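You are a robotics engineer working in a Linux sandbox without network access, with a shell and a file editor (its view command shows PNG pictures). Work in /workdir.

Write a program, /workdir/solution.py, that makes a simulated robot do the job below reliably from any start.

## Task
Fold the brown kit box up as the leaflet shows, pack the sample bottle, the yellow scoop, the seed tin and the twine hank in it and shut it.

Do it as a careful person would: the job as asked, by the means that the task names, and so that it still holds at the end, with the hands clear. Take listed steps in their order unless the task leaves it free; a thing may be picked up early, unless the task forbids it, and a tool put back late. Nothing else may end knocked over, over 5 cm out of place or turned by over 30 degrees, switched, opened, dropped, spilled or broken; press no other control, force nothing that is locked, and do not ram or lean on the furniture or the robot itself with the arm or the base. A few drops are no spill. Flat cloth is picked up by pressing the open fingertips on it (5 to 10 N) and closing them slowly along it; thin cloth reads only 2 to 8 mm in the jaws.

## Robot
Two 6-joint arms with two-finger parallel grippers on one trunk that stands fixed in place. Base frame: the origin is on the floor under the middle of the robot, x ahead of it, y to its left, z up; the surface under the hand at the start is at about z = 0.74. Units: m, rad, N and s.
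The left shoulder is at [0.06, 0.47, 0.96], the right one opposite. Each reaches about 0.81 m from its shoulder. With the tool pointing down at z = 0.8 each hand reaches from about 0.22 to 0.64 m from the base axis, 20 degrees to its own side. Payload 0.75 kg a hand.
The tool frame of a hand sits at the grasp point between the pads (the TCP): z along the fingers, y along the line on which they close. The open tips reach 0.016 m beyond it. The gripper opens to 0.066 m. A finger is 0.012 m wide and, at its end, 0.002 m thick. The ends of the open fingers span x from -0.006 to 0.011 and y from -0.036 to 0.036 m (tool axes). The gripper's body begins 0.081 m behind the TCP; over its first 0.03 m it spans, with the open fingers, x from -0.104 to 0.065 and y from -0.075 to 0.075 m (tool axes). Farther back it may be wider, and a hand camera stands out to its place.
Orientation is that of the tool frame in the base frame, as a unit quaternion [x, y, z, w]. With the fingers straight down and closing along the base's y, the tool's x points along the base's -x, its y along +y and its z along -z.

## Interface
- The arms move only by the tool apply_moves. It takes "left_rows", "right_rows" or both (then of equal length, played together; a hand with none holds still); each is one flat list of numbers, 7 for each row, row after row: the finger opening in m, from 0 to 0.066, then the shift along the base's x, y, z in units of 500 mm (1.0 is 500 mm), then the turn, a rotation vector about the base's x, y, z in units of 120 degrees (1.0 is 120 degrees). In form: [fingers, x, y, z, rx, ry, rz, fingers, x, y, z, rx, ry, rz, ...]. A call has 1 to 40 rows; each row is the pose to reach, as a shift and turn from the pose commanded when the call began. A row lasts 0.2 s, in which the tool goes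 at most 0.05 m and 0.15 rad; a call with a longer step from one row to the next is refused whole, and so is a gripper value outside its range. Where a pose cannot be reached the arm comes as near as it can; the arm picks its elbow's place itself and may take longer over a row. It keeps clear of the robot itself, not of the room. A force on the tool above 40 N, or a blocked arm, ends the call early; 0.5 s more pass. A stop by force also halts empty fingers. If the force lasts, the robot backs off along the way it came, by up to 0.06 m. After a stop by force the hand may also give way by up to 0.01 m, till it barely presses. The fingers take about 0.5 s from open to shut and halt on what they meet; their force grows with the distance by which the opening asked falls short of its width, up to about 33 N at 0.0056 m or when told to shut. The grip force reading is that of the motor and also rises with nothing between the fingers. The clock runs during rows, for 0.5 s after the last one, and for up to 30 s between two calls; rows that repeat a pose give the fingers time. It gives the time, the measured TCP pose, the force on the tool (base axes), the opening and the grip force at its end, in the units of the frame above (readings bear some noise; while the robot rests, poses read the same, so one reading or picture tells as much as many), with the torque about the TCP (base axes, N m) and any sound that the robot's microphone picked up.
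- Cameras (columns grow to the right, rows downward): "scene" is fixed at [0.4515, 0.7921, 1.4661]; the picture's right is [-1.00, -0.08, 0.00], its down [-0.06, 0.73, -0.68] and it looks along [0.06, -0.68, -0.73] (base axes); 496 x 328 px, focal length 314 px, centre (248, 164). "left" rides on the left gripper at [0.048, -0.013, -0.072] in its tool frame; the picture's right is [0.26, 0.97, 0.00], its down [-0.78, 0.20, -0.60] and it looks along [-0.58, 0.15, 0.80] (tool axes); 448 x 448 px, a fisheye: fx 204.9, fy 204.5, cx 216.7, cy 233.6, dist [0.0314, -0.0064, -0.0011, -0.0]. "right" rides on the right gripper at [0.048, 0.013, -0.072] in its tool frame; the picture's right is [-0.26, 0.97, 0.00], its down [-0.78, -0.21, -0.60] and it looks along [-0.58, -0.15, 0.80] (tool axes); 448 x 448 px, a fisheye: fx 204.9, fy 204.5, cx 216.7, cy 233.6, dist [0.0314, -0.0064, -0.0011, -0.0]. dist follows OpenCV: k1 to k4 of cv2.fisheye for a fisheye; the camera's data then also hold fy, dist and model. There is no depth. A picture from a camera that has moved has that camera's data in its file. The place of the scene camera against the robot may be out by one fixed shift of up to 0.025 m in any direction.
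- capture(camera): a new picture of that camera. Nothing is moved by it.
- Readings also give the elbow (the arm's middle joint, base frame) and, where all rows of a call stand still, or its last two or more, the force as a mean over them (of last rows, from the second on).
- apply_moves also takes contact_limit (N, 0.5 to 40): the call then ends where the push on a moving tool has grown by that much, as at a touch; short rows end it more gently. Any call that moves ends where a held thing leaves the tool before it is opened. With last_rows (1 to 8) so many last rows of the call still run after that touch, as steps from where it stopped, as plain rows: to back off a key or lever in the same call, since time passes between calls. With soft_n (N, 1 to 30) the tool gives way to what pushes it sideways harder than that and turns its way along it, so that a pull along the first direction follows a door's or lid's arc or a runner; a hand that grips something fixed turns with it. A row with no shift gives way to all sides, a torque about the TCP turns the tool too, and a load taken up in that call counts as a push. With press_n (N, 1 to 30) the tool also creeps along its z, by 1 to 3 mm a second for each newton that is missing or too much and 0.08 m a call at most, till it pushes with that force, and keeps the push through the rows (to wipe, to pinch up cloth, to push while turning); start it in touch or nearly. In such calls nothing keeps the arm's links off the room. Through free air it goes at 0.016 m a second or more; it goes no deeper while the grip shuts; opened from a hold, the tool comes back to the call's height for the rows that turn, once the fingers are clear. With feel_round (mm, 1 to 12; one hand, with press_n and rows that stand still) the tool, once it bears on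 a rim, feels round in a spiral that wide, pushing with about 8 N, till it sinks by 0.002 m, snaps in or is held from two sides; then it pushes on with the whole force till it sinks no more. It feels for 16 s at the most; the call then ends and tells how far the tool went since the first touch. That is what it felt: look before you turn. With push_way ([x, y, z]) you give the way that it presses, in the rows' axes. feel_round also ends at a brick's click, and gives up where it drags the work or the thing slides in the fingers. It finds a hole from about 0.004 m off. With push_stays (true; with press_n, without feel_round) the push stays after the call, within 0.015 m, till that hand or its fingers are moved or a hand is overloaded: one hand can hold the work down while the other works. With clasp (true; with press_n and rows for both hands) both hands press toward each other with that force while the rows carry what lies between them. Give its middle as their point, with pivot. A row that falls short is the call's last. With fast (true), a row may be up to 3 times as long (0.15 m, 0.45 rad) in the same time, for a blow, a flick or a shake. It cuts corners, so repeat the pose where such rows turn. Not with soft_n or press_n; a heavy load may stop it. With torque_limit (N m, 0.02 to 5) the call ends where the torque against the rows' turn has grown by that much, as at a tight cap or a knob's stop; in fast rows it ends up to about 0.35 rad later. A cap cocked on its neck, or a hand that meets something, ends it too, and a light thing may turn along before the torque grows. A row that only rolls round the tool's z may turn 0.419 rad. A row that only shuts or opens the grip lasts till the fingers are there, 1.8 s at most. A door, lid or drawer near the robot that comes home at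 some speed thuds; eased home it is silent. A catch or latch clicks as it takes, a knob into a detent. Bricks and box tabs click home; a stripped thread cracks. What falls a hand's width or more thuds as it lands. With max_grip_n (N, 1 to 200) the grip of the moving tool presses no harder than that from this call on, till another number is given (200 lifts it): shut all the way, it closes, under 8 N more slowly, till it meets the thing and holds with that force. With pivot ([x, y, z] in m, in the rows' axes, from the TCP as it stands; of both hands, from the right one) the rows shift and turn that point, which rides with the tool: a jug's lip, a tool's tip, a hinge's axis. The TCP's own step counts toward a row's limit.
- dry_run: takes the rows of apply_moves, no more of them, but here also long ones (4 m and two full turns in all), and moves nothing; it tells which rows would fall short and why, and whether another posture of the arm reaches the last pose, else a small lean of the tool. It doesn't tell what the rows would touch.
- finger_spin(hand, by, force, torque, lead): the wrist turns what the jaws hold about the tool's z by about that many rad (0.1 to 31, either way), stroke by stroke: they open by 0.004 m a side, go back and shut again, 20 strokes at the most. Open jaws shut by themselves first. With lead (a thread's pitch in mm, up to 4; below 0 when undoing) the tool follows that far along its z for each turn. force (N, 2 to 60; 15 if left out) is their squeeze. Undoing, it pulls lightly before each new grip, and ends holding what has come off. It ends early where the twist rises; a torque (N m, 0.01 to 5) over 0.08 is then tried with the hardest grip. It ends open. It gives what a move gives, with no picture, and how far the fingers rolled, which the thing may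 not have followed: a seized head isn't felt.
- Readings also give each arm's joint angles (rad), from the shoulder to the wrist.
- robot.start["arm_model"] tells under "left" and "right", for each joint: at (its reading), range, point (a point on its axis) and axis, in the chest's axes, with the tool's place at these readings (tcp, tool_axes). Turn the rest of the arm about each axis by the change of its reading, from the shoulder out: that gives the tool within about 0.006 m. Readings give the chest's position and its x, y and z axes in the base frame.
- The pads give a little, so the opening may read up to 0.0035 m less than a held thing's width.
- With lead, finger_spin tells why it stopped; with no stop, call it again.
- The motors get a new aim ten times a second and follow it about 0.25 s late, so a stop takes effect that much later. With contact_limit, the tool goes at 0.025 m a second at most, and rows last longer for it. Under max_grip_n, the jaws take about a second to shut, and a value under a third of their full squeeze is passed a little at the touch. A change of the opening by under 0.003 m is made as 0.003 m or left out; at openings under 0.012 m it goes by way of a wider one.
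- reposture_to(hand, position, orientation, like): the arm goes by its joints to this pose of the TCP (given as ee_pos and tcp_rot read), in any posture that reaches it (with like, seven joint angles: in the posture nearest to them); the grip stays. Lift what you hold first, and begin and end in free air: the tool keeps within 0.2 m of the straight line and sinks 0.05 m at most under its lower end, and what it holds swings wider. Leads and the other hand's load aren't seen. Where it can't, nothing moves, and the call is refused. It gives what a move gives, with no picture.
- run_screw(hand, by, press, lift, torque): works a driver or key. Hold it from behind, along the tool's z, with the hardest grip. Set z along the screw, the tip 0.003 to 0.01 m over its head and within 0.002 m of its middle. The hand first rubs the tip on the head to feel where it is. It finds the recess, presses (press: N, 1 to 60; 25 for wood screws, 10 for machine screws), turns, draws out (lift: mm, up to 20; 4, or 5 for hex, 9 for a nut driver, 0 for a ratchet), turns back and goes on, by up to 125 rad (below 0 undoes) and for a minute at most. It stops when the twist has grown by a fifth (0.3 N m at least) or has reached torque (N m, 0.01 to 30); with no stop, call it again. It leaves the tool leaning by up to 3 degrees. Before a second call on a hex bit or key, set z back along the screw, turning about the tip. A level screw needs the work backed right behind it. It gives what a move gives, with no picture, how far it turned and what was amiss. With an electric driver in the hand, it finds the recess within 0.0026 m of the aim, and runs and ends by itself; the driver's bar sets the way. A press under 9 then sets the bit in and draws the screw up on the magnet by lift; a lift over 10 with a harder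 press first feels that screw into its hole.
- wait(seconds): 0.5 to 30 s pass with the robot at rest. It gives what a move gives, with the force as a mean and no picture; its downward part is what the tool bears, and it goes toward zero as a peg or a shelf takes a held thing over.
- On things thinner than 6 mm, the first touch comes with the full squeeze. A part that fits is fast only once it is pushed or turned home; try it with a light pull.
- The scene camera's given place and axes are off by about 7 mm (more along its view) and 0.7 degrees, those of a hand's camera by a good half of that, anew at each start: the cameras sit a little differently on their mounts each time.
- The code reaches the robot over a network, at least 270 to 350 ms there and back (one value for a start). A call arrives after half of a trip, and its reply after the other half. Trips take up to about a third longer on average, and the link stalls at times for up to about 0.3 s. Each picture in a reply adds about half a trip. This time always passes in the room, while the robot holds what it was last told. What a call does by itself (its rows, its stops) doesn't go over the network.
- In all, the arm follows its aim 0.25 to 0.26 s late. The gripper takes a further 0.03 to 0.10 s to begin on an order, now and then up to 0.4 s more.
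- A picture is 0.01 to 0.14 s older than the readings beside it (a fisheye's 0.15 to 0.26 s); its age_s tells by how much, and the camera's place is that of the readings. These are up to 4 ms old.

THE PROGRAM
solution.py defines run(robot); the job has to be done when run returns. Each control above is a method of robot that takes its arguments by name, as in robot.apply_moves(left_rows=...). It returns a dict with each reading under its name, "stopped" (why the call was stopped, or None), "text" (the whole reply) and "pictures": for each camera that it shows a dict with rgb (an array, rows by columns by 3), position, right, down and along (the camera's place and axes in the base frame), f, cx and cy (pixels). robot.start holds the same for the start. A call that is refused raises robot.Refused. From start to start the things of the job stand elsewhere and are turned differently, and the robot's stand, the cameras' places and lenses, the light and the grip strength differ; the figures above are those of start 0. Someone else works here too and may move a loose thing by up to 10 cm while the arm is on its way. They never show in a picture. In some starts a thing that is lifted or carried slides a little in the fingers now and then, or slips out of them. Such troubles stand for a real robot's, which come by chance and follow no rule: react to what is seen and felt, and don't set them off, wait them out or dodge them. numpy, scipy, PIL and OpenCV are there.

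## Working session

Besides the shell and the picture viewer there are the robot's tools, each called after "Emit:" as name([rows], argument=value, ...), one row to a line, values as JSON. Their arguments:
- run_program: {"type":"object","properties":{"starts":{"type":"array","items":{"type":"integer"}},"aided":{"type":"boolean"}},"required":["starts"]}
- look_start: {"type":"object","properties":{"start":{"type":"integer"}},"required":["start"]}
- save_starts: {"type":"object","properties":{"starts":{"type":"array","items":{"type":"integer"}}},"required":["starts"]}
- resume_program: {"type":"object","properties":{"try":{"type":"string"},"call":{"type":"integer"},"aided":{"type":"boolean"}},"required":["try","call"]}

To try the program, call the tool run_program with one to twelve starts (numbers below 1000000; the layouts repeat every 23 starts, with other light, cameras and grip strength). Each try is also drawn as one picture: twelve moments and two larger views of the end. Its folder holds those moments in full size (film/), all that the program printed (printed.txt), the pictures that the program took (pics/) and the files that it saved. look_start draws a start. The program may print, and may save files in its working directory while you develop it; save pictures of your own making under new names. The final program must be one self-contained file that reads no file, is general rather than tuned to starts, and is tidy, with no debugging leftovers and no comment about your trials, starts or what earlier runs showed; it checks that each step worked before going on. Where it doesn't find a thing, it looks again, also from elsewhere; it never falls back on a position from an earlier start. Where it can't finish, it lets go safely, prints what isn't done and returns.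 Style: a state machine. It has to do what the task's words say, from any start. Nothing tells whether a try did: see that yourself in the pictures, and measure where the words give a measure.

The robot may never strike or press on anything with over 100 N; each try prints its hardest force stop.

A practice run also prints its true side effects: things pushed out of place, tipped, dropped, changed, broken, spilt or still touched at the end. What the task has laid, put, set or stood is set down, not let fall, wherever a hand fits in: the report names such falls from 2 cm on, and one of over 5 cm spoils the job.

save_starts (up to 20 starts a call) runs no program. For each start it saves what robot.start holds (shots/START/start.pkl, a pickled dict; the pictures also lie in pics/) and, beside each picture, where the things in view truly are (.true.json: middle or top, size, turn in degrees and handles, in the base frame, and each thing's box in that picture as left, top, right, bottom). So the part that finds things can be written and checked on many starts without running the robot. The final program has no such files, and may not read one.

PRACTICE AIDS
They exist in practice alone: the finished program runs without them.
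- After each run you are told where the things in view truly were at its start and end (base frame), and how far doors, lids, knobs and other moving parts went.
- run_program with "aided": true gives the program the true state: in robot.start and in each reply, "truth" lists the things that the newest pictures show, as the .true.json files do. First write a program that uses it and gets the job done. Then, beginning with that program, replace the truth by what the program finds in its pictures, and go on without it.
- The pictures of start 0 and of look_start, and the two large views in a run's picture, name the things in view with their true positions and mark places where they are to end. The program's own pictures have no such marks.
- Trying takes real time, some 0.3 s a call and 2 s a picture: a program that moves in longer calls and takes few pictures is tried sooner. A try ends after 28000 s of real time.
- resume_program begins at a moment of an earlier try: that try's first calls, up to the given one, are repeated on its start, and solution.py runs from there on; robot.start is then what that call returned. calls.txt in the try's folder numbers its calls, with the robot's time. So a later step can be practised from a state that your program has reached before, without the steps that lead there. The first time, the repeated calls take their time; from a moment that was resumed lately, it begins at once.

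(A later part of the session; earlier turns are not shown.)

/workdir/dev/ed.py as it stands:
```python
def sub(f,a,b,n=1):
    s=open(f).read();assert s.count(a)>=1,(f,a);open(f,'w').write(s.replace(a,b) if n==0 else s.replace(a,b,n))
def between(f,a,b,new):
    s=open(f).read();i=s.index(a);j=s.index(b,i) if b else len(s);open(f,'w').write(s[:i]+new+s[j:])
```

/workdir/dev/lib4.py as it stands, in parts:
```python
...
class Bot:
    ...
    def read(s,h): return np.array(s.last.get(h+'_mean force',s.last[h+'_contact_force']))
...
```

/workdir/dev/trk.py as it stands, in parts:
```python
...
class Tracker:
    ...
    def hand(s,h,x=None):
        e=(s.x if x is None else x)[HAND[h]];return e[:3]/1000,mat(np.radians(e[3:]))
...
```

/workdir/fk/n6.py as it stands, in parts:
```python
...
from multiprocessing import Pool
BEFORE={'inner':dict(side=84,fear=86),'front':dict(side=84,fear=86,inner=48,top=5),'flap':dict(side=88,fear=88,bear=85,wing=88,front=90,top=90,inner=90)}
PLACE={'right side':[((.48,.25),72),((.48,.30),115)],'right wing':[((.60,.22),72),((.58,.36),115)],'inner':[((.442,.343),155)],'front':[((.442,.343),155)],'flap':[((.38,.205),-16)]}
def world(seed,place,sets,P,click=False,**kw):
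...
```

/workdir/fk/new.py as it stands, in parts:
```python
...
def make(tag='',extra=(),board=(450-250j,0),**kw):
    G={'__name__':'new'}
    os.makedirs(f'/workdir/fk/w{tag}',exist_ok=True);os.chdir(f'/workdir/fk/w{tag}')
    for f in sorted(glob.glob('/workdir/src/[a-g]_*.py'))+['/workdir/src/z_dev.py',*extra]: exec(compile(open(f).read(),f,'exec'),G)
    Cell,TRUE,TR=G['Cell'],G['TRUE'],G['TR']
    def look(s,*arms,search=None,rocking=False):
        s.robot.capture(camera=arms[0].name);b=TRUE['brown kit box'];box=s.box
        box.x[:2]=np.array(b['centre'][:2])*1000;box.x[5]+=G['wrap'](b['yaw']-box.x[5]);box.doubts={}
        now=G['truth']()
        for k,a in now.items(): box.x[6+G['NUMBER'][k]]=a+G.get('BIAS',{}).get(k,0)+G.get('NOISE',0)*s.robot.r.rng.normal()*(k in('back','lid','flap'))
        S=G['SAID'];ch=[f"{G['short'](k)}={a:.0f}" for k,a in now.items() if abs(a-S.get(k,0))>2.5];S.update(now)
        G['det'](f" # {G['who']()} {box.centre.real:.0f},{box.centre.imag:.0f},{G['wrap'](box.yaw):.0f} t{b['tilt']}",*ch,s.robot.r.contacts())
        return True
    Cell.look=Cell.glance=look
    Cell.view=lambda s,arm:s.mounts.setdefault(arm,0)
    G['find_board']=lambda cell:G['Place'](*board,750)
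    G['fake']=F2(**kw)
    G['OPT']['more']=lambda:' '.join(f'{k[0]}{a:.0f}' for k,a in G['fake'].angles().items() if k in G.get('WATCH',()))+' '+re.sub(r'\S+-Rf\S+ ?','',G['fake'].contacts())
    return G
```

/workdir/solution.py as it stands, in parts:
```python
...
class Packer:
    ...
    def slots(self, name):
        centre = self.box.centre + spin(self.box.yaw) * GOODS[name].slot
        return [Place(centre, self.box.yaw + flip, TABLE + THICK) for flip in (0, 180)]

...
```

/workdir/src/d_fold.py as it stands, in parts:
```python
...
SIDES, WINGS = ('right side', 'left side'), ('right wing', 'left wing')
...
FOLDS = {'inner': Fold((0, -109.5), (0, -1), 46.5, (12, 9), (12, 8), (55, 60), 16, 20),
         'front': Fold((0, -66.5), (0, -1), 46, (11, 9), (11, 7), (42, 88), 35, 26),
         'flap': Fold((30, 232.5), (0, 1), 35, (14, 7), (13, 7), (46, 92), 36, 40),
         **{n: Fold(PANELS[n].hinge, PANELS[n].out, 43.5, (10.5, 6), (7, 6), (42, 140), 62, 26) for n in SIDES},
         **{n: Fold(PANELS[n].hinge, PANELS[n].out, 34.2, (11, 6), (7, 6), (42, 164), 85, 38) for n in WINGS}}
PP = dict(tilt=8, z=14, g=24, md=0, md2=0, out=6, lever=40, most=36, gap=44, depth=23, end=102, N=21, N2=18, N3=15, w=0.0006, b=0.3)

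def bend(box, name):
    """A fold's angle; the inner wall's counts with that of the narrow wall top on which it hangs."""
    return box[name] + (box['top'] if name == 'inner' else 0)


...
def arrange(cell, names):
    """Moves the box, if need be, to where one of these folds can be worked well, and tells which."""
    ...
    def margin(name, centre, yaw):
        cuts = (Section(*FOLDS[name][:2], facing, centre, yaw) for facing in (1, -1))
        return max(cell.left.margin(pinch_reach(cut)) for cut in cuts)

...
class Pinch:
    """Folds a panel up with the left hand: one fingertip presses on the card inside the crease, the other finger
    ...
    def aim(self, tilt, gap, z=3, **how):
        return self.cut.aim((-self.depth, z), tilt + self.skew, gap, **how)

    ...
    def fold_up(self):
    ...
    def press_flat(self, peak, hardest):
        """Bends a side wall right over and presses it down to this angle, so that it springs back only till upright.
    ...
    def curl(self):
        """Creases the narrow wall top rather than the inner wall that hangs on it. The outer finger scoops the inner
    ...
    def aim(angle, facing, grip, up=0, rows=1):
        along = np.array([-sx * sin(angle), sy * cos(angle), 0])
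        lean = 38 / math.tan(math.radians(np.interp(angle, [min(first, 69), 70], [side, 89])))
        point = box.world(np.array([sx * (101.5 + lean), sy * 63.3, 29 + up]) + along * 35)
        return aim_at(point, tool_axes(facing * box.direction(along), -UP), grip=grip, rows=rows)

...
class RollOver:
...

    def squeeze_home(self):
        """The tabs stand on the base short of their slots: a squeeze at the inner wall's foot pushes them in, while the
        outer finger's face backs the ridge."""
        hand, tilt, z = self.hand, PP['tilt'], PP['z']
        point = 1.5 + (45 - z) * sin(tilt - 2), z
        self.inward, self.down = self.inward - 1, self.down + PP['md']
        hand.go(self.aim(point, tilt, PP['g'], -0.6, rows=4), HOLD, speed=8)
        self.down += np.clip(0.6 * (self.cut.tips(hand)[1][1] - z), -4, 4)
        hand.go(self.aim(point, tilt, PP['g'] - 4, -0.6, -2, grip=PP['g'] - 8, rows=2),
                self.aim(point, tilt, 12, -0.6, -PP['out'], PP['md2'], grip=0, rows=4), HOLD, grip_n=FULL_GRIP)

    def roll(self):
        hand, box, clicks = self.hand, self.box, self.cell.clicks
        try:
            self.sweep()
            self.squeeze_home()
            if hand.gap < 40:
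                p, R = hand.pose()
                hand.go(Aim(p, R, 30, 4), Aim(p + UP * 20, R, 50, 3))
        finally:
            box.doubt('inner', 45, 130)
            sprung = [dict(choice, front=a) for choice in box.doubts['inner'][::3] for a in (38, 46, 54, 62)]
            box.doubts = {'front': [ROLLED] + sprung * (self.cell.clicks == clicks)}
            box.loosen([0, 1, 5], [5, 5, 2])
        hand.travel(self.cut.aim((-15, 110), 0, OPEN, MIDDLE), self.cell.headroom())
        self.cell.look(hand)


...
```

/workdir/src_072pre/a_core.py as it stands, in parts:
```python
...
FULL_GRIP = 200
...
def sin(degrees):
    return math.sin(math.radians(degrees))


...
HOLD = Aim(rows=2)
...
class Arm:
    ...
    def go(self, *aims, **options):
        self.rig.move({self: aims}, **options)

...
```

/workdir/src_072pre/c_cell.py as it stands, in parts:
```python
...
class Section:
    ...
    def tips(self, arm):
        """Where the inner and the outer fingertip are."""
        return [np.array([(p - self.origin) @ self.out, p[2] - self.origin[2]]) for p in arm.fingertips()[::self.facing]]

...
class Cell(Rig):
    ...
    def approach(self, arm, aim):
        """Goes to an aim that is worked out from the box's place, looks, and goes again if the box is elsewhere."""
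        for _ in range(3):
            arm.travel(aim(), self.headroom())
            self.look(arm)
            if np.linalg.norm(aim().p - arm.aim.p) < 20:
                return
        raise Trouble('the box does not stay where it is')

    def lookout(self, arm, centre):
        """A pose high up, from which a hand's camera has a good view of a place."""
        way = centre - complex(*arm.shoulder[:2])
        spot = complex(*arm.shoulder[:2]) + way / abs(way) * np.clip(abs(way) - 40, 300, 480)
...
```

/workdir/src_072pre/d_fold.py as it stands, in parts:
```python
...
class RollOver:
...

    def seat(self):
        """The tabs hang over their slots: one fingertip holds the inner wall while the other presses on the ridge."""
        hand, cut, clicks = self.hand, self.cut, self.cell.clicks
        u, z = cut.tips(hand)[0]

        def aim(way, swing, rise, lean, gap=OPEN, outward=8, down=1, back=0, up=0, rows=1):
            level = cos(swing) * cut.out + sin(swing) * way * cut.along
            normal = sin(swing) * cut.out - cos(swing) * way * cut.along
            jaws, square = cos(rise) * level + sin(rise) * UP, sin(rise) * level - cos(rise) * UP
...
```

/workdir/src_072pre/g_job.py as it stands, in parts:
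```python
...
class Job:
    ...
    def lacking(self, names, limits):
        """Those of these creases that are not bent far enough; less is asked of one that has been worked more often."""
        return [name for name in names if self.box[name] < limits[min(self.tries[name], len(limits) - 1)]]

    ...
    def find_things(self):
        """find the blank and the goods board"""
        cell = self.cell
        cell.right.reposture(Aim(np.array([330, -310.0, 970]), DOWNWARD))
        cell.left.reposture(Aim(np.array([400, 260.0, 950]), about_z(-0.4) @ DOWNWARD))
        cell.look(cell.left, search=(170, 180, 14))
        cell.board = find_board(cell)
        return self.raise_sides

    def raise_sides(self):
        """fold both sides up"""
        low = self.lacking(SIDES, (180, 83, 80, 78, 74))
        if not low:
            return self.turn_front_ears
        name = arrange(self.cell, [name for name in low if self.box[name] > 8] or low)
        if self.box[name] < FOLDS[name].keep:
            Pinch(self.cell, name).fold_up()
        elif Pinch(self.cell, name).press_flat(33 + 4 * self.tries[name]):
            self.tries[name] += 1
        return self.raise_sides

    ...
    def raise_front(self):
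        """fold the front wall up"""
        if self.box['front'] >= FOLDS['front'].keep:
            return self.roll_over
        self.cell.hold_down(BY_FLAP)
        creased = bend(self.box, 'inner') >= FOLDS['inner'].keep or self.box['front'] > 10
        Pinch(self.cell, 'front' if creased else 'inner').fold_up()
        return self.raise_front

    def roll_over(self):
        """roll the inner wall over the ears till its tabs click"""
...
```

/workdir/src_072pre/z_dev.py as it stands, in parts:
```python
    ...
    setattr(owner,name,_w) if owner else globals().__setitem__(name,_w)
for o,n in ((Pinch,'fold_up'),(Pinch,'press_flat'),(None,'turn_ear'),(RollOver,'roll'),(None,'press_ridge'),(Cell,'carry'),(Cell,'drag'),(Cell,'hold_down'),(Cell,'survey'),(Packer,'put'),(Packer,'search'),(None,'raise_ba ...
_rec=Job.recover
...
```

```bash
cd /workdir && cat > /tmp/e1.py <<'EOF'
import sys;sys.path.insert(0,'dev')
from ed import *
f='src/d_fold.py'
between(f,"        hand, tilt, z = self.hand, PP['tilt']","    def roll(self):",'''        hand, tilt, z = self.hand, PP['tilt'], PP['z']
        point = 1.5 + (45 - z) * sin(tilt - 3), z
        self.inward = self.inward - 1
        hand.go(self.aim(point, tilt, PP['g'], -0.6, rows=4), HOLD, speed=8)
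        self.down += np.clip(0.6 * (self.cut.tips(hand)[1][1] - z), -4, 4)
        hand.go(self.aim(point, tilt, PP['g'] - 3, -0.6, -2, grip=PP['g'] - 8, rows=2), self.aim(point, tilt, PP['g'] - 5, -0.6, -3, grip=0, rows=2),
                self.aim((1.5, z), PP['t2'], 12, -0.6, -PP['out'], PP['md2'], grip=0, rows=5), HOLD, grip_n=FULL_GRIP)

''')
sub(f,"tilt=8, z=14, g=24, md=0, md2=0, out=6, ","tilt=8, z=10, g=30, t2=-2, md2=-4, out=6, ")
EOF
python /tmp/e1.py && cd fk && time python n9.py "study([dict(side=88,TI=(46,0)),dict(side=88,TI=(46,0),t2=-8),dict(side=88,TI=(46,0),tilt=12,z=12,g=32,t2=0),dict(side=88,TI=(30,20))],range(10))";python n9.py "one((dict(side=89,TI=(46,0),show=1),4))" | tail -13 | cut -c1-170
```

```text
10 [1]46/0:rok [2]46/0:rok [3]46/0:rok [5]46/0:rok [6]46/0:rok [7]46/0:rok [8]46/0:rok F35 t45 {'side': 88, 'TI': (46, 0)}
9 [1]46/0:rok [2]46/0:rok [3]46/0:rok [5]46/0:rok [6]46/0:rok [7]46/0:rF89T67I110 [8]46/0:rok [9]46/0:rok F35 t46 {'side': 88, 'TI': (46, 0), 't2': -8}
8 [1]46/0:rok [3]46/0:rok [4]46/0:rF88T71I100 [5]46/0:rF88T71I100!! [6]46/0:rok [7]46/0:rok [8]46/0:rok [9]46/0:rok F36 t46 {'side': 88, 'TI': (46, 0), 'tilt': 12, 'z': 12, 'g': 32, 't2': 0}
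7 [0]30/20:rok [1]30/20:rok [2]30/20:rok [3]30/20:F47T30I67 [5]30/20:F47T30I66 [6]30/20:rok [7]30/20:rF89T68I108 [8]30/20:rok [9]30/20:rok F35 t45 {'side': 88, 'TI': (30, 20)}
   c16 sweep l 2,-51,69 3,-70,36 e3 F16/6 g38.4/38/1 f83 t46 i0 s89 f89 front-Lf1:7 
   c17 sweep l -0,-33,46 -0,-69,36 e1 F19/2 g38.0/39/0 f90 t81 i7 s89 f90 front-fearR:2 front-fearL:2 front-Lf1:3 top-fearR:5 top-fearL:1 inner-Lf-1:7 
   c18 trim l -0,-32,46 -0,-69,36 e1 F19/2 g38.1/39/0 f90 t81 i7 s89 f90 front-fearR:2 front-fearL:2 front-Lf1:3 top-fearR:3 top-fearL:1 inner-Lf-1:7 
   c19 sweep l -2,-37,31 -3,-69,31 e6 F15/11 g32.1/29/10 f90 t92 i30 s90 f90 front-Lf1:12 top-fearR:10 top-fearL:9 inner-Lf-1:13 
   c20 trim l -2,-37,31 -3,-69,31 e6 F17/15 g32.0/29/10 f90 t92 i30 s90 f90 front-Lf1:11 top-fearR:5 top-fearL:5 inner-Lf-1:12 
   c21 squeeze_home l -4,-41,12 -5,-71,16 e8 F19/18 g30.9/30/6 f90 t93 i57 s90 f90 front-fearR:2 front-fearL:2 front-Lf1:8 top-fearR:10 top-fearL:10 inner-Lf-1:8 
  ! heard: click, click
   c22 squeeze_home l -3,-53,12 -3,-69,12 e3 F16/9 g16.9/0/30 f88 t79 i89 s90 f90 strip-tab1:46 strip-tab-1:46 front-fearR:1 front-fearL:1 front-Lf1:28 inner-fearR:16 inn
   c23 roll l -3,-36,33 -4,-86,32 e1 F9/-8 g50.0/50/0 f88 t79 i88 s90 f90 strip-tab1:41 strip-tab-1:41 front-fearR:1 front-fearL:1 inner-fearR:14 inner-fearL:14 
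   c24 roll l -1,-18,111 -1,-84,111 e1 F15/-5 g66.0/66/0 f88 t79 i88 s90 f90 strip-tab1:38 strip-tab-1:38 inner-fearR:13 inner-fearL:13 
 # roll 442,343,155 t0 F=88 T=80 I=88 rfe=90 strip-tab1:37 strip-tab-1:37 inner-fearR:13 inner-fearL:13 flap-Rf1:11 flap-Rf-1:10
roll  c8 t12+26 F=88 T=80 I=88 rfe=90 

real	1m3.966s
user	1m59.722s
sys	0m0.476s
```

```bash
cd /workdir/fk && python n9.py "one((dict(side=88,TI=(30,20),show=1,film=.6,t=(22,37)),3))" | tail -13 | cut -c1-170; python n9.py "one((dict(side=88,TI=(30,20),show=1),7))" | tail -19 | cut -c1-170
```

```text
   c15 trim l -1,-36,97 -1,-69,40 e2 F11/4 g66.0/66/0 f79 t30 i20 s88 f89 front-Lf1:6 
   c16 sweep l -1,-53,77 -1,-79,33 e6 F10/6 g50.8/38/30 f61 t40 i38 s88 f89 front-Lf1:34 inner-Lf-1:28 
   c17 sweep l 0,-31,43 -0,-72,31 e4 F18/-4 g43.5/39/18 f74 t53 i61 s88 f89 front-Lf1:21 inner-Lf-1:15 
   c18 trim l 0,-30,43 -0,-72,31 e4 F18/-2 g43.6/39/18 f75 t52 i60 s88 f89 front-Lf1:22 inner-Lf-1:15 
   c19 sweep l 1,-35,27 0,-73,27 e1 F10/4 g37.3/29/28 f82 t39 i93 s89 f89 front-Lf1:29 inner-Lf-1:26 
   c20 trim l 1,-34,27 0,-72,27 e1 F12/9 g37.2/29/27 f83 t38 i93 s89 f89 front-Lf1:29 inner-Lf-1:24 
   c21 squeeze_home l -0,-40,9 -1,-72,13 e3 F14/11 g31.7/30/9 f90 t56 i90 s89 f90 front-fearR:3 front-fearL:3 front-Lf1:15 inner-Lf-1:5 
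   c22 squeeze_home l -0,-58,11 -0,-66,10 e0 F10/4 g8.4/0/28 f90 t56 i124 s89 f90 front-fearR:3 front-fearL:3 front-Lf1:31 inner-fearR:15 inner-fearL:15 inner-Lf-1:28 
   c23 roll l -1,-37,32 -1,-87,30 e1 F8/-8 g50.1/50/0 f55 t30 i67 s89 f89 
   c24 roll l -1,-18,111 -1,-84,111 e1 F14/-4 g66.0/66/0 f47 t30 i67 s89 f89 
 # roll 442,343,155 t0 I=67 lfe=89 flap-Rf1:11 flap-Rf-1:10
roll  c8 t12+26 F=47 I=67 lfe=89 

   c18 trim l -0,-32,46 -0,-69,35 e1 F17/1 g38.0/39/0 f90 t57 i36 s89 f90 front-fearR:2 front-fearL:2 front-Lf1:2 inner-Lf-1:6 
   c19 sweep l -1,-39,29 -1,-70,29 e3 F13/10 g31.5/29/8 f87 t83 i45 s89 f90 front-Lf1:9 inner-Lf-1:10 
   c20 trim l -1,-39,29 -1,-70,29 e3 F15/13 g31.5/29/8 f87 t83 i44 s89 f90 front-Lf1:9 inner-Lf-1:10 
   c21 squeeze_home l -3,-40,10 -3,-70,15 e5 F16/16 g30.5/30/5 f90 t93 i58 s90 f91 front-Lf1:5 top-fearR:8 top-fearL:8 inner-Lf-1:8 
   c22 squeeze_home l -2,-58,11 -2,-69,11 e2 F12/6 g10.9/0/30 f89 t67 i110 s90 f90 strip-tab1:11 strip-tab-1:11 front-Lf1:29 inner-fearR:7 inner-fearL:7 inner-Lf-1:30 
   c23 roll l -3,-39,32 -2,-89,31 e1 F8/-8 g50.0/50/0 f89 t67 i109 s90 f90 strip-tab1:13 strip-tab-1:13 inner-fearR:7 inner-fearL:7 
   c24 roll l -1,-18,111 -1,-84,111 e1 F14/-4 g66.0/66/0 f89 t67 i109 s90 f90 strip-tab1:13 strip-tab-1:13 inner-fearR:7 inner-fearL:7 
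 # roll 442,343,155 t0 F=89 T=67 I=109 rfe=90 lfe=90 strip-tab1:13 strip-tab-1:13 inner-fearR:7 inner-fearL:7 flap-Rf1:11 flap-Rf-1:10
roll  c8 t12+26 F=89 T=67 I=109 rfe=90 lfe=90 
   c26 press_ridge l -33,-63,85 33,-63,85 e0 F6/5 g66.0/66/0 f89 t67 i109 s90 f90 strip-tab1:13 strip-tab-1:13 inner-fearR:7 inner-fearL:7 
 # press_ridge 442,343,155 t0 strip-tab1:13 strip-tab-1:13 inner-fearR:7 inner-fearL:7 flap-Rf1:11 flap-Rf-1:10
   c28 press_ridge l -31,-63,47 34,-63,47 e1 F19/19 g65.1/66/0 f89 t68 i109 s90 f90 strip-tab1:18 strip-tab-1:18 top-Lf-1:16 inner-fearR:7 inner-fearL:7 
   c29 press_ridge l -32,-63,47 34,-63,47 e1 F18/18 g65.2/66/0 f89 t68 i108 s90 f90 strip-tab1:19 strip-tab-1:19 top-Lf-1:16 inner-fearR:8 inner-fearL:8 
   c30 press_ridge l -32,-63,47 34,-63,47 e1 F27/27 g65.3/66/0 f89 t68 i108 s90 f90 strip-tab1:21 strip-tab-1:21 top-Lf-1:22 inner-fearR:8 inner-fearL:8 
   c31 press_ridge l -32,-63,47 33,-63,47 e1 F34/34 g65.4/66/0 f89 t68 i108 s90 f90 strip-tab1:24 strip-tab-1:24 top-Lf1:3 top-Lf-1:26 inner-fearR:8 inner-fearL:8 
   c32 press_ridge l -33,-63,90 33,-63,90 e1 F8/-8 g66.0/66/0 f89 t68 i108 s90 f90 strip-tab1:13 strip-tab-1:13 inner-fearR:7 inner-fearL:7 
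 # press_ridge 442,343,155 t0 strip-tab1:13 strip-tab-1:13 inner-fearR:7 inner-fearL:7 flap-Rf1:10 flap-Rf-1:10
press_ridge  c25 t38+11 
```

View /workdir/v/f.png

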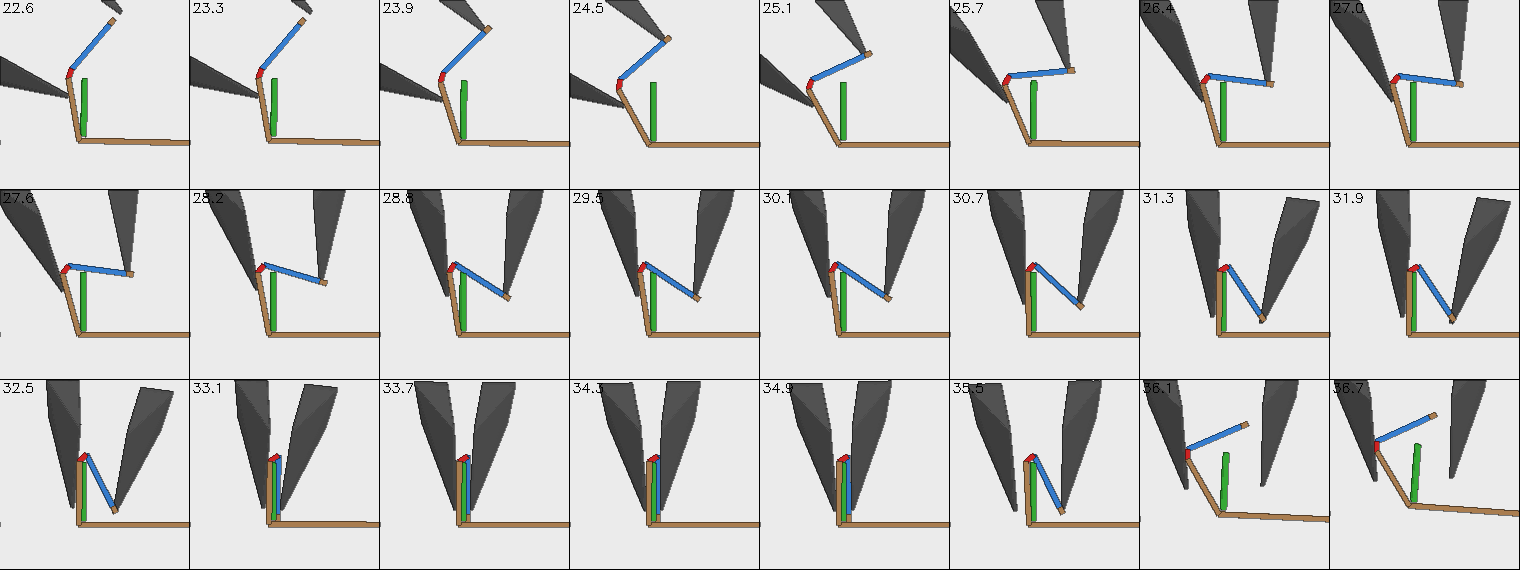

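```bash
cd /workdir/fk && python n9.py "one((dict(side=88,TI=(46,0),show=1,film=.3,t=(22,26.8)),0))" | grep -A4 "c14" | cut -c1-170
```

```text
   c14 sweep l 1,-36,95 2,-70,38 e2 F16/6 g66.0/66/0 f80 t46 i0 s89 f89 front-Lf1:7 
   c15 trim l 1,-36,95 2,-70,38 e2 F16/6 g66.0/66/0 f80 t46 i0 s89 f89 front-Lf1:7 
   c16 sweep l 2,-51,69 2,-70,36 e2 F16/6 g38.3/38/1 f80 t46 i0 s89 f89 front-Lf1:6 
   c17 sweep l -0,-31,46 -0,-67,35 e1 F18/1 g37.9/39/0 f90 t81 i7 s89 f90 front-fearR:1 front-fearL:1 front-Lf1:1 top-fearR:3 top-fearL:2 inner-Lf-1:6 
   c18 trim l -0,-31,46 -0,-67,35 e1 F17/0 g37.9/39/0 f90 t81 i7 s90 f90 top-fearR:1 top-fearL:1 inner-Lf-1:6 
```

View /workdir/v/f.png

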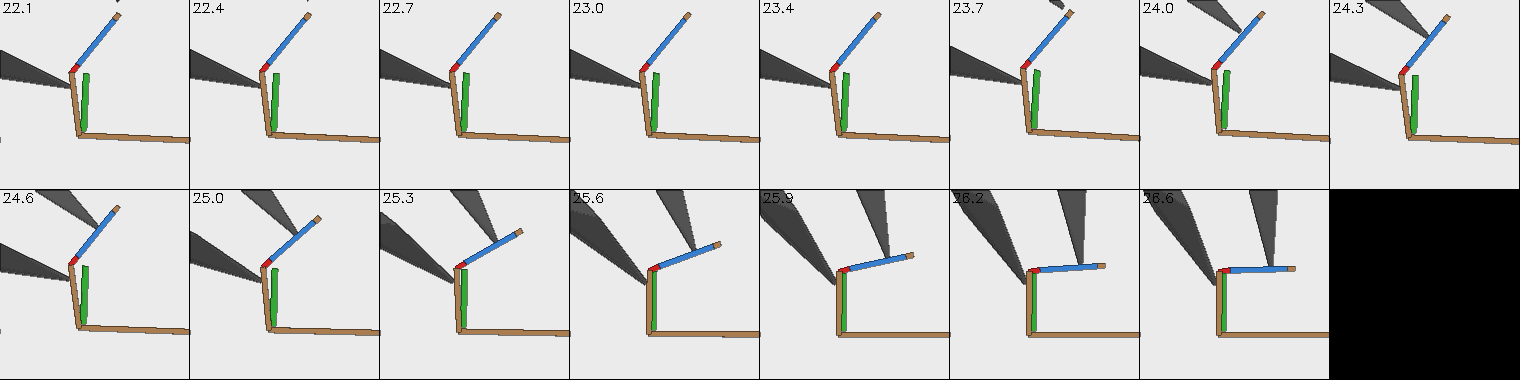

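```bash
cd /workdir && cat > /tmp/e1.py <<'EOF'
import sys;sys.path.insert(0,'dev')
from ed import *
f='src/d_fold.py'
old=open('src_072pre/d_fold.py').read()
seat=old[old.index("    def seat(self):"):old.index("    def roll(self):")]
between(f,"    def squeeze_home(self):","    def roll(self):",'''    def squeeze_home(self):
        """The tabs stand on the base short of their slots. A squeeze at the inner wall's foot pushes them along, while
        the hand rolls so that it also drags that wall upward."""
        hand, aim, point, clicks = self.hand, self.aim, (4.5, 10), self.cell.clicks
        self.inward -= 1
        hand.go(aim(point, 8, 30, -0.6, rows=4), HOLD, speed=8)
        self.down += np.clip(0.6 * (self.cut.tips(hand)[1][1] - point[1]), -4, 4)
        hand.go(aim(point, 8, 27, -0.6, -2, grip=22, rows=2), aim(point, 8, 25, -0.6, -3, grip=0, rows=2),
                aim((1.5, 10), -2, 12, -0.6, -6, -4, grip=0, rows=5), HOLD, grip_n=FULL_GRIP)
        for _ in range(2):
            gap = hand.gap
            if self.cell.clicks == clicks and gap > 9.5:
                hand.go(aim((1.5, 10), -2, gap, -0.6, -3, -3, grip=gap - 2, rows=2), aim(point, 7, gap, -0.6, -3, grip=gap - 2, rows=3),
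                        aim(point, 7, gap, -0.6, -4, grip=0, rows=2), aim((1.5, 10), -2, 10, -0.6, -7, -4, grip=0, rows=4), HOLD)

'''+seat)
sub(f,"            self.squeeze_home()\n","""            self.squeeze_home()
            if self.cell.clicks == clicks and hand.gap < 9.5:
                self.seat()
""")
sub(f,"tilt=8, z=10, g=30, t2=-2, md2=-4, out=6, ","")
sub(f,"-60","-69",0)
EOF
python /tmp/e1.py; grep -n -- "-69" src/d_fold.py; cd fk; cat > /tmp/t.py <<'EOF'
import sys;sys.path.insert(0,'/workdir/fk')
from n6 import *
G,job,cell=world(0,PLACE['inner'][0],{},{})
for c,y in ((440+345j,156),(410+325j,141),(410+325j,171),(500+345j,156),(440+420j,156),(480+420j,171),(480+420j,141)):
    print(c,y,[[round(cell.left.margin([G['Section']((0,-66.5),(0,-1),f,c,y).aim(p,t,g,1)]),2) for p,t,g in (((50,95),0,66),((3,38),-60,50),((3,38),-69,38),((4,10),8,30))] for f in (1,-1)])
EOF
python /tmp/t.py | tail -7; time python n9.py "study([dict(side=88,TI=(46,0)),dict(side=88,TI=(30,20)),dict(side=88,TI=(40,0))],range(10))"
```

```text
388:            cut.aim(point, tilt, gap, OUTER) for point, tilt, gap in (((50, 95), 0, 66), ((3, 38), -69, 50), ((2, 5), 3, 10))])
415:        hand.go(aim((3, 38), -69, OPEN), HOLD)
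416:        self.trim((3, 38), -69, OPEN)
417:        hand.go(aim((3, 38), -69, 38, rows=3))
(440+345j) 156 [[np.float64(0.77), np.float64(0.33), np.float64(0.22), np.float64(0.49)], [np.float64(0.23), np.float64(0.35), np.float64(0.24), np.float64(-0.08)]]
(410+325j) 141 [[np.float64(0.76), np.float64(0.29), np.float64(0.17), np.float64(0.43)], [np.float64(0.41), np.float64(0.31), np.float64(0.19), np.float64(0.1)]]
(410+325j) 171 [[np.float64(0.69), np.float64(0.53), np.float64(0.42), np.float64(0.47)], [np.float64(-0.09), np.float64(0.54), np.float64(0.43), np.float64(0.25)]]
(500+345j) 156 [[np.float64(0.65), np.float64(0.15), np.float64(0.02), np.float64(0.53)], [np.float64(0.24), np.float64(0.18), np.float64(0.05), np.float64(-0.0)]]
(440+420j) 156 [[np.float64(0.77), np.float64(0.28), np.float64(0.15), np.float64(0.44)], [np.float64(0.41), np.float64(0.3), np.float64(0.17), np.float64(0.11)]]
(480+420j) 171 [[np.float64(0.77), np.float64(0.31), np.float64(0.2), np.float64(0.55)], [np.float64(0.16), np.float64(0.33), np.float64(0.22), np.float64(-0.05)]]
(480+420j) 141 [[np.float64(0.66), np.float64(-0.24), -9, np.float64(0.51)], [np.float64(0.64), np.float64(-0.14), -9, np.float64(0.41)]]
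8 [1]46/0:XF89T67I110!! [2]46/0:Xok!! [8]46/0:Xok!! [9]46/0:XF48T50I1!! F41 t45 {'side': 88, 'TI': (46, 0)}
7 [0]30/20:Xok!! [1]30/20:rF89T68I108 [4]30/20:rF89T67I109!! [8]30/20:Xok!! [9]30/20:XF48T33I22!! F40 t50 {'side': 88, 'TI': (30, 20)}
8 [1]40/0:XF89T67I109!! [2]40/0:Xok!! [4]40/0:rF89T68I108!! [8]40/0:Xok!!! F41 t49 {'side': 88, 'TI': (40, 0)}
real	0m51.303s
user	1m39.711s
sys	0m0.420s
```

```bash
cd /workdir/fk && for s in 9 2 1; do python n9.py "one((dict(side=88,TI=(46,0),show=1),$s))" | grep -B4 -A2 -m1 "topped" | cut -c1-190; done
```

```text
   c13 trim l -0,-5,37 -1,-71,37 e2 F18/-5 g66.0/66/0 f86 t46 i0 s89 f89 front-Lf1:8 
   c14 sweep l 1,-47,100 1,-71,39 e2 F15/7 g66.0/66/0 f80 t46 i0 s89 f89 front-Lf1:10 
   c15 trim l 1,-47,100 1,-71,39 e2 F16/7 g66.0/66/0 f80 t46 i0 s89 f89 front-Lf1:10 
   c16 sweep l 1,-57,71 1,-70,35 e3 F16/8 g38.3/38/1 f83 t46 i0 s89 f89 front-Lf1:10 
  ! stopped in row 1: the force on the tool passed its limit
  ! stopped in row 1: the force on the tool passed its limit
   c18 press_again r -16,247,6 14,246,6 e0 F8/-6 g30.0/30/0 f48 t50 i1 s89 f89 
  ! heard: click, click
   c23 seat l 0,-59,7 1,-125,7 e1 F18/3 g66.0/66/0 f90 t91 i91 s90 f90 top-fearR:1 inner-fearR:3 inner-fearL:3 inner-Lf-1:8 
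   c24 seat l -2,-56,11 39,-66,61 e4 F23/7 g65.6/66/0 f90 t91 i91 s90 f90 top-fearL:3 inner-fearR:2 inner-fearL:2 inner-Lf-1:8 
   c25 seat l -3,-56,11 39,-64,61 e5 F22/6 g65.8/66/0 f90 t91 i91 s90 f90 front-fearL:1 top-fearL:4 inner-fearR:2 inner-fearL:2 inner-Lf-1:7 
  ! stopped in row 8: the force on the tool passed its limit
  ! stopped in row 4: the force on the tool passed its limit
   c27 press_again r -16,245,6 14,245,6 e0 F7/-7 g30.0/30/0 f90 t90 i90 s90 f90 top-fearL:1
   c25 seat l -5,-57,12 35,-64,64 e7 F22/8 g65.6/66/0 f89 t67 i110 s89 f90 strip-tab1:10 strip-tab-1:10 top-fearL:6 inner-fearR:7 inner-fearL:7 inner-Lf-1:7 sideL-Lbody:1
   c26 seat l -5,-57,5 43,-65,48 e3 F18/5 g64.7/66/0 f89 t67 i110 s89 f90 strip-tab1:10 strip-tab-1:10 base-Lf-1:13 top-fearL:3 inner-fearR:7 inner-fearL:7 inner-Lf-1:6 
   c27 seat l -5,-57,5 43,-65,48 e3 F25/19 g64.5/66/0 f89 t67 i110 s89 f90 strip-tab1:12 strip-tab-1:12 base-Lf-1:20 top-fearL:2 top-Lf1:6 inner-fearR:6 inner-fearL:6 inner-Lf-1:9 
   c28 seat l -5,-57,5 43,-64,47 e4 F34/29 g64.4/66/0 f89 t67 i110 s89 f90 strip-tab1:15 strip-tab-1:15 base-Lf-1:26 top-fearL:1 top-Lf1:11 inner-fearR:6 inner-fearL:6 inner-Lf-1:11 
  ! stopped in row 8: the force on the tool passed its limit
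  ! stopped in row 4: the force on the tool passed its limit
   c30 press_again r -17,245,6 13,245,6 e0 F7/-6 g30.0/30/0 f89 t67 i110 s89 f90 strip-tab1:10 strip-tab-1:10 top-fearL:1 inner-fearR:6 inner-fearL:6
```

```bash
cd /workdir && cat > /tmp/e1.py <<'EOF'
import sys;sys.path.insert(0,'dev')
from ed import *
f='src/d_fold.py'
between(f,"        for _ in range(2):\n            gap = hand.gap","    def seat(self):",'''        for _ in range(3):
            gap = hand.gap
            if self.cell.clicks > clicks:
                break
            if gap < 13:
                return hand.go(aim((3, 10), 6, gap, -0.6, -2, grip=0, rows=4), HOLD)
            hand.go(aim((1.5, 10), -2, gap, -0.6, -3, -3, grip=gap - 2, rows=2), aim(point, 7, gap, -0.6, -3, grip=gap - 2, rows=3),
                    aim(point, 7, gap, -0.6, -4, grip=0, rows=2), aim((1.5, 10), -2, 10, -0.6, -7, -4, grip=0, rows=4), HOLD)

''')
sub(f,"""            if self.cell.clicks == clicks and hand.gap < 9.5:
                self.seat()
""","")
EOF
python /tmp/e1.py; cd fk;  time python n9.py "study([dict(side=88,TI=(46,0)),dict(side=88,TI=(30,20)),dict(side=88,TI=(40,0))],range(10))"; python n9.py "one((dict(side=88,TI=(46,0),show=1,trace=[16,17]),9))" | grep -B14 -A1 -m1 "topped" | cut -c1-190
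```

```text
9 [1]46/0:rok [3]46/0:rok [8]46/0:rok [9]46/0:XF48T50I1!! F36 t41 {'side': 88, 'TI': (46, 0)}
8 [1]30/20:rok [3]30/20:rok [4]30/20:rok [7]30/20:rF89T67I109 [8]30/20:rok [9]30/20:XF48T33I22!! F36 t44 {'side': 88, 'TI': (30, 20)}
9 [1]40/0:rok [3]40/0:rok [4]40/0:rF89T68I109!! [6]40/0:rok [8]40/0:rok F37 t46 {'side': 88, 'TI': (40, 0)}
   c8 hold_down r -16,247,6 14,247,6 e1 F32/26 g30.0/30/0 f42 t46 i-0 s89 f86 
hold_down  c1 t1+11 
   c9 sweep l 1,-44,99 1,-110,99 e2 F14/2 g66.0/66/0 f42 t46 i-0 s89 f86 
 # sweep 442,343,155 t0 flap-Rf1:10 flap-Rf-1:11
   c11 sweep l -0,-44,22 -0,-110,22 e1 F6/5 g66.0/66/0 f42 t46 i-0 s89 f86 
   c12 sweep l -0,-6,37 -1,-72,37 e3 F19/-5 g66.0/66/0 f84 t46 i0 s89 f89 front-Lf1:8 
   c13 trim l -0,-5,37 -1,-71,37 e2 F18/-5 g66.0/66/0 f86 t46 i0 s89 f89 front-Lf1:8 
   c14 sweep l 1,-47,100 1,-71,39 e2 F15/7 g66.0/66/0 f80 t46 i0 s89 f89 front-Lf1:10 
   c15 trim l 1,-47,100 1,-71,39 e2 F16/7 g66.0/66/0 f80 t46 i0 s89 f89 front-Lf1:10 
       f82 t46 i0 s89 f89 front-Lf1:11  0.1,-55.2,84.7 1.5,-72.2,30.4 F1,-11,1 R16,1,9
       f83 t46 i0 s89 f89 front-Lf1:10  0.3,-57.1,75.8 1.5,-71.7,30.4 F1,-10,1 R14,-0,7
       f83 t46 i0 s89 f89 front-Lf1:10  0.5,-59.6,66.9 1.5,-71.4,30.5 F2,-10,1 R14,1,7
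   c16 sweep l 1,-57,71 1,-70,35 e3 F16/8 g38.3/38/1 f83 t46 i0 s89 f89 front-Lf1:10 
       f83 t46 i0 s89 f89 front-Lf1:10  0.4,-56.7,65.8 1.5,-71.4,30.4 F1,-11,2 R-23,-30,-12
  ! stopped in row 1: the force on the tool passed its limit
  ! stopped in row 1: the force on the tool passed its limit
real	0m50.463s
user	1m37.136s
sys	0m0.310s
```

```bash
cd /workdir && sed -i 's/-69/-65/' src/d_fold.py && cd fk && python n9.py "one((dict(side=88,TI=(30,20),show=1,trace=[22,23]),7))" | grep -A22 "c21" | cut -c1-200; grep -n "strip\|tab" /workdir/dev/fake.py | cut -c1-330
```

```text
   c21 squeeze_home l -3,-41,11 -3,-71,15 e5 F17/16 g30.6/30/5 f89 t93 i59 s90 f91 front-Lf1:8 top-fearR:7 top-fearL:7 inner-Lf-1:8 
       f89 t92 i61 s90 f90 front-Lf1:13 top-fearR:4 top-fearL:4 inner-Lf-1:9  -2.0,-41.5,11.9 -1.9,-70.9,15.8 F-2,-2,9 R-4,-2,14
       f90 t91 i66 s90 f90 strip-tab1:3 strip-tab-1:3 front-Lf1:16 top-fearR:1 top-fearL:1 inner-Lf-1:14  -2.0,-44.2,12.2 -1.9,-70.5,15.7 F-0,-1,14 R11,2,17
       f90 t79 i83 s90 f90 strip-tab1:7 strip-tab-1:7 front-fearR:3 front-fearL:3 front-Lf1:29 inner-Lf-1:25  -2.0,-47.1,12.5 -1.9,-69.9,15.6 F-2,-0,15 R10,1,20
       f90 t73 i92 s90 f90 strip-tab1:6 strip-tab-1:6 front-fearR:3 front-fearL:3 front-Lf1:30 inner-Lf-1:24  -2.0,-49.5,12.8 -1.9,-69.9,15.6 F-2,-2,15 R8,1,19
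       f90 t70 i98 s90 f90 strip-tab1:8 strip-tab-1:8 front-fearR:2 front-fearL:2 front-Lf1:24 inner-Lf-1:26  -2.0,-51.1,12.9 -2.0,-69.4,15.0 F1,4,17 R13,3,18
       f90 t69 i100 s90 f90 strip-tab1:8 strip-tab-1:8 front-fearR:3 front-fearL:3 front-Lf1:29 inner-Lf-1:27  -2.0,-51.8,12.9 -2.0,-68.4,14.2 F0,0,15 R12,4,18
       f89 t69 i102 s90 f90 strip-tab1:9 strip-tab-1:9 front-Lf1:35 inner-Lf-1:28  -2.0,-53.2,12.9 -2.0,-68.0,13.5 F0,-5,16 R11,4,15
       f88 t69 i103 s90 f90 strip-tab1:9 strip-tab-1:9 front-Lf1:28 inner-fearR:7 inner-fearL:7 inner-Lf-1:29  -2.0,-54.4,12.8 -2.0,-68.2,13.1 F-1,3,10 R11,6,13
       f88 t69 i104 s90 f90 strip-tab1:9 strip-tab-1:9 front-Lf1:28 inner-fearR:8 inner-fearL:8 inner-Lf-1:30  -2.0,-54.6,12.9 -2.0,-68.2,12.8 F-1,4,9 R10,7,12
       f88 t69 i104 s90 f90 strip-tab1:9 strip-tab-1:9 front-Lf1:29 inner-fearR:8 inner-fearL:8 inner-Lf-1:30  -2.0,-54.7,12.9 -2.0,-68.1,12.7 F-3,2,4 R10,7,7
       f88 t69 i104 s90 f90 strip-tab1:10 strip-tab-1:10 front-Lf1:29 inner-fearR:7 inner-fearL:7 inner-Lf-1:31  -2.0,-54.7,12.9 -2.0,-68.1,12.7 F-2,3,6 R10,7,8
   c22 squeeze_home l -2,-55,12 -2,-69,11 e2 F14/8 g13.4/0/30 f88 t69 i104 s90 f90 strip-tab1:11 strip-tab-1:11 front-Lf1:29 inner-fearR:7 inner-fearL:7 inner-Lf-1:31 
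       f88 t69 i104 s90 f90 strip-tab1:11 strip-tab-1:11 front-Lf1:25 inner-fearR:7 inner-fearL:7 inner-Lf-1:26  -2.0,-54.7,12.9 -2.0,-68.2,12.7 F-3,1,5 R9,5,8
       f88 t69 i104 s90 f90 strip-tab1:11 strip-tab-1:11 front-Lf1:8 inner-fearR:7 inner-fearL:7 inner-Lf-1:7  -2.0,-54.6,13.0 -2.0,-68.3,12.6 F-3,-1,5 R6,3,7
       f89 t69 i104 s90 f90 strip-tab1:12 strip-tab-1:12 front-Lf1:8 inner-fearR:6 inner-fearL:6 inner-Lf-1:9  -2.0,-54.5,12.6 -1.9,-68.2,12.5 F-1,0,11 R-16,-5,6
       f89 t69 i104 s90 f90 strip-tab1:15 strip-tab-1:15 front-Lf1:8 inner-fearR:3 inner-fearL:3 inner-Lf-1:11  -2.0,-54.4,11.9 -1.9,-68.5,12.5 F-1,2,12 R-14,-3,6
       f89 t69 i104 s90 f90 strip-tab1:19 strip-tab-1:19 front-Lf1:15 inner-Lf-1:18  -2.0,-54.3,11.1 -1.9,-69.9,12.5 F-2,0,13 R-15,-3,7
       f91 t67 i106 s90 f90 strip-tab1:23 strip-tab-1:23 front-fearR:8 front-fearL:8 front-Lf1:34 inner-Lf-1:34  -2.0,-54.3,10.9 -1.9,-69.1,12.5 F-1,-3,14 R-14,-2,7
       f91 t66 i107 s90 f90 strip-tab1:20 strip-tab-1:20 front-fearR:7 front-fearL:7 front-Lf1:32 inner-Lf-1:33  -2.0,-54.3,10.9 -1.9,-69.2,12.5 F-3,-1,16 R-14,-2,10
       f90 t64 i110 s90 f90 strip-tab1:11 strip-tab-1:11 front-fearR:3 front-fearL:3 front-Lf1:26 inner-Lf-1:25  -2.0,-55.1,11.1 -1.9,-68.7,12.3 F-2,1,12 R10,6,15
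       f90 t71 i110 s90 f90 front-Lf1:37 inner-fearR:10 inner-fearL:10 inner-Lf-1:27  -1.9,-59.3,11.3 -1.9,-67.8,11.7 F-2,-10,13 R9,5,13
       f89 t73 i108 s90 f90 front-fearR:1 front-fearL:1 front-Lf1:26 inner-fearR:14 inner-fearL:14 inner-Lf-1:30  -1.9,-59.4,11.1 -1.9,-68.0,11.3 F-3,4,7 R9,6,10
14:        if n=='base': g+='<geom name="strip" type="box" size=".1 .0285 .0015" pos="0 -.0285 0" contype="0" conaffinity="4" mass="0"/>'
15:        if n=='inner': g+=''.join(f'<geom name="tab{k}" type="box" size=".017 .003 .0015" pos="{k*.056} -.0416 0" contype="4" conaffinity="0" mass="0"/>' for k in (1,-1))
34:<worldbody><geom name="table" type="plane" size="2 2 .1" pos="0 0 .74"/>{box}{arms}</worldbody><equality>{eq}</equality><actuator>{act}</actuator></mujoco>'''
38:        s.J=np.array([m.joint(n).id for n in NAMES[1:]]);s.Q=m.jnt_qposadr[s.J];s.V=m.jnt_dofadr[s.J];s.M0=np.array([CLEN[n.rstrip('LR')]*M/1000*k.get(n,1) for n in NAMES[1:]])
39:        s.rest=np.array([sets.get(n,sets.get(n.rstrip('LR'),0.)) for n in NAMES[1:]],float);d.qpos[s.Q]=np.radians(s.rest+[sets.get(n.rstrip('LR')+'+',0) for n in NAMES[1:]]);m.dof_frictionloss[s.V]=0.07*s.M0
60:            t=s.tab()
62:    def tab(s):
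123:        return ' '.join(f'{k}:{v:.0f}' for k,v in out.items() if v>least and 'table' not in k)
```

```bash
cd /workdir && cat > /tmp/e1.py <<'EOF'
import sys;sys.path.insert(0,'dev')
from ed import *
f='src/g_job.py'
between(f,"        low = self.lacking(SIDES,","        return self.raise_sides\n\n    def turn_front",'''        low = self.lacking(SIDES, (180, 84, 82, 79, 76))
        if not low:
            return self.turn_front_ears
        name = arrange(self.cell, [name for name in low if self.box[name] > 8] or low)
        if self.box[name] < FOLDS[name].keep:
            Pinch(self.cell, name).fold_up()
        else:
            self.tries[name] += 1
            Pinch(self.cell, name).press_flat(156 + 3 * self.tries[name], 27 + 3 * self.tries[name])
''')
between(f,"        creased = bend(","        return self.raise_front\n\n    def roll_over",'''        curled = bend(self.box, 'inner')
        if self.box['front'] > 10 or self.tries['curl'] and curled > 42 - 3 * self.tries['curl']:
            Pinch(self.cell, 'front').fold_up()
        elif curled < FOLDS['inner'].keep:
            Pinch(self.cell, 'inner').fold_up()
        else:
            Pinch(self.cell, 'inner').curl()
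            self.tries['curl'] += 1
''')
sub('src/z_dev.py',"(Pinch,'press_flat'),","(Pinch,'press_flat'),(Pinch,'curl'),")
sub('fk/n6.py',"'front':dict(side=84,fear=86,inner=48,top=5)","'front':dict(side=88,fear=86,inner=0,top=47)")
EOF
python /tmp/e1.py; cd fk; time python n6.py "study([{}],'front',range(10))"; time python m1.py "study([{}],'right side')"; cat n1.py; cat ../dev/smoke.py
```

```text
front 44(T49) 46(T49) 46(T49) 44(T49) 48(T49) 44(T49) 45(T49) 48(T49) 46(T49) 47(T49) F31 t41 {}
right side Xin row 1: the force on the tool passed its limit135^146/-9/-10! 78^139/-0/-0! 92^162/-48/-48 Xin row 1: the force on the tool passed its limit139^147/-21/-27! Xin row 1: the force on the tool passed its limit139^150/-25/-33! 91^161/-46/-47 Xin row 1: the force on the tool passed its limit134^146/-9/-10! Xin row 1: the force on the tool passed its limit137^145/-11/-13! F40 t18 {}
import sys;sys.path.insert(0,'/workdir/fk')
from new import *
from n4 import pretend
k=int(sys.argv[1]);c,yaw=[((0.42,0.25),30),((0.35,0.2),-100),((0.48,0.3),170),((0.3,0.15),80)][k%4]
G=make(k,c=c,yaw=yaw,M=[1.0,1.3][k//4%2],board=(528-68j,-90));pretend(G)
G['run'](G['fake'])
print(open('out.txt').read())
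# runs solution.py on a robot that never moves, to catch plain errors in the picture code
import pickle,os,json,glob,sys
st=pickle.load(open('/workdir/shots/4/start.pkl','rb'));st['truth']=json.load(open('/workdir/shots/4/pics/000_scene.true.json'))['things']
class R:
    start=st;n=0
    class Refused(Exception): pass
    def capture(s,camera): return dict(text='',pictures={camera:st['pictures'][camera]},truth=st['truth'])
    def __getattr__(s,k):
        def f(**a): R.n+=1;return dict(st,clock=R.n*float(sys.argv[1]),stopped=None,text='clock')
        return f
os.chdir('/tmp');G={'__name__':'s'};exec(compile(open('/workdir/solution.py').read(),'solution.py','exec'),G);G['run'](R());print(open('det.txt').read()[-2500:])
real	0m15.530s
user	0m30.467s
sys	0m0.096s

real	0m6.380s
user	0m11.398s
sys	0m0.104s
```

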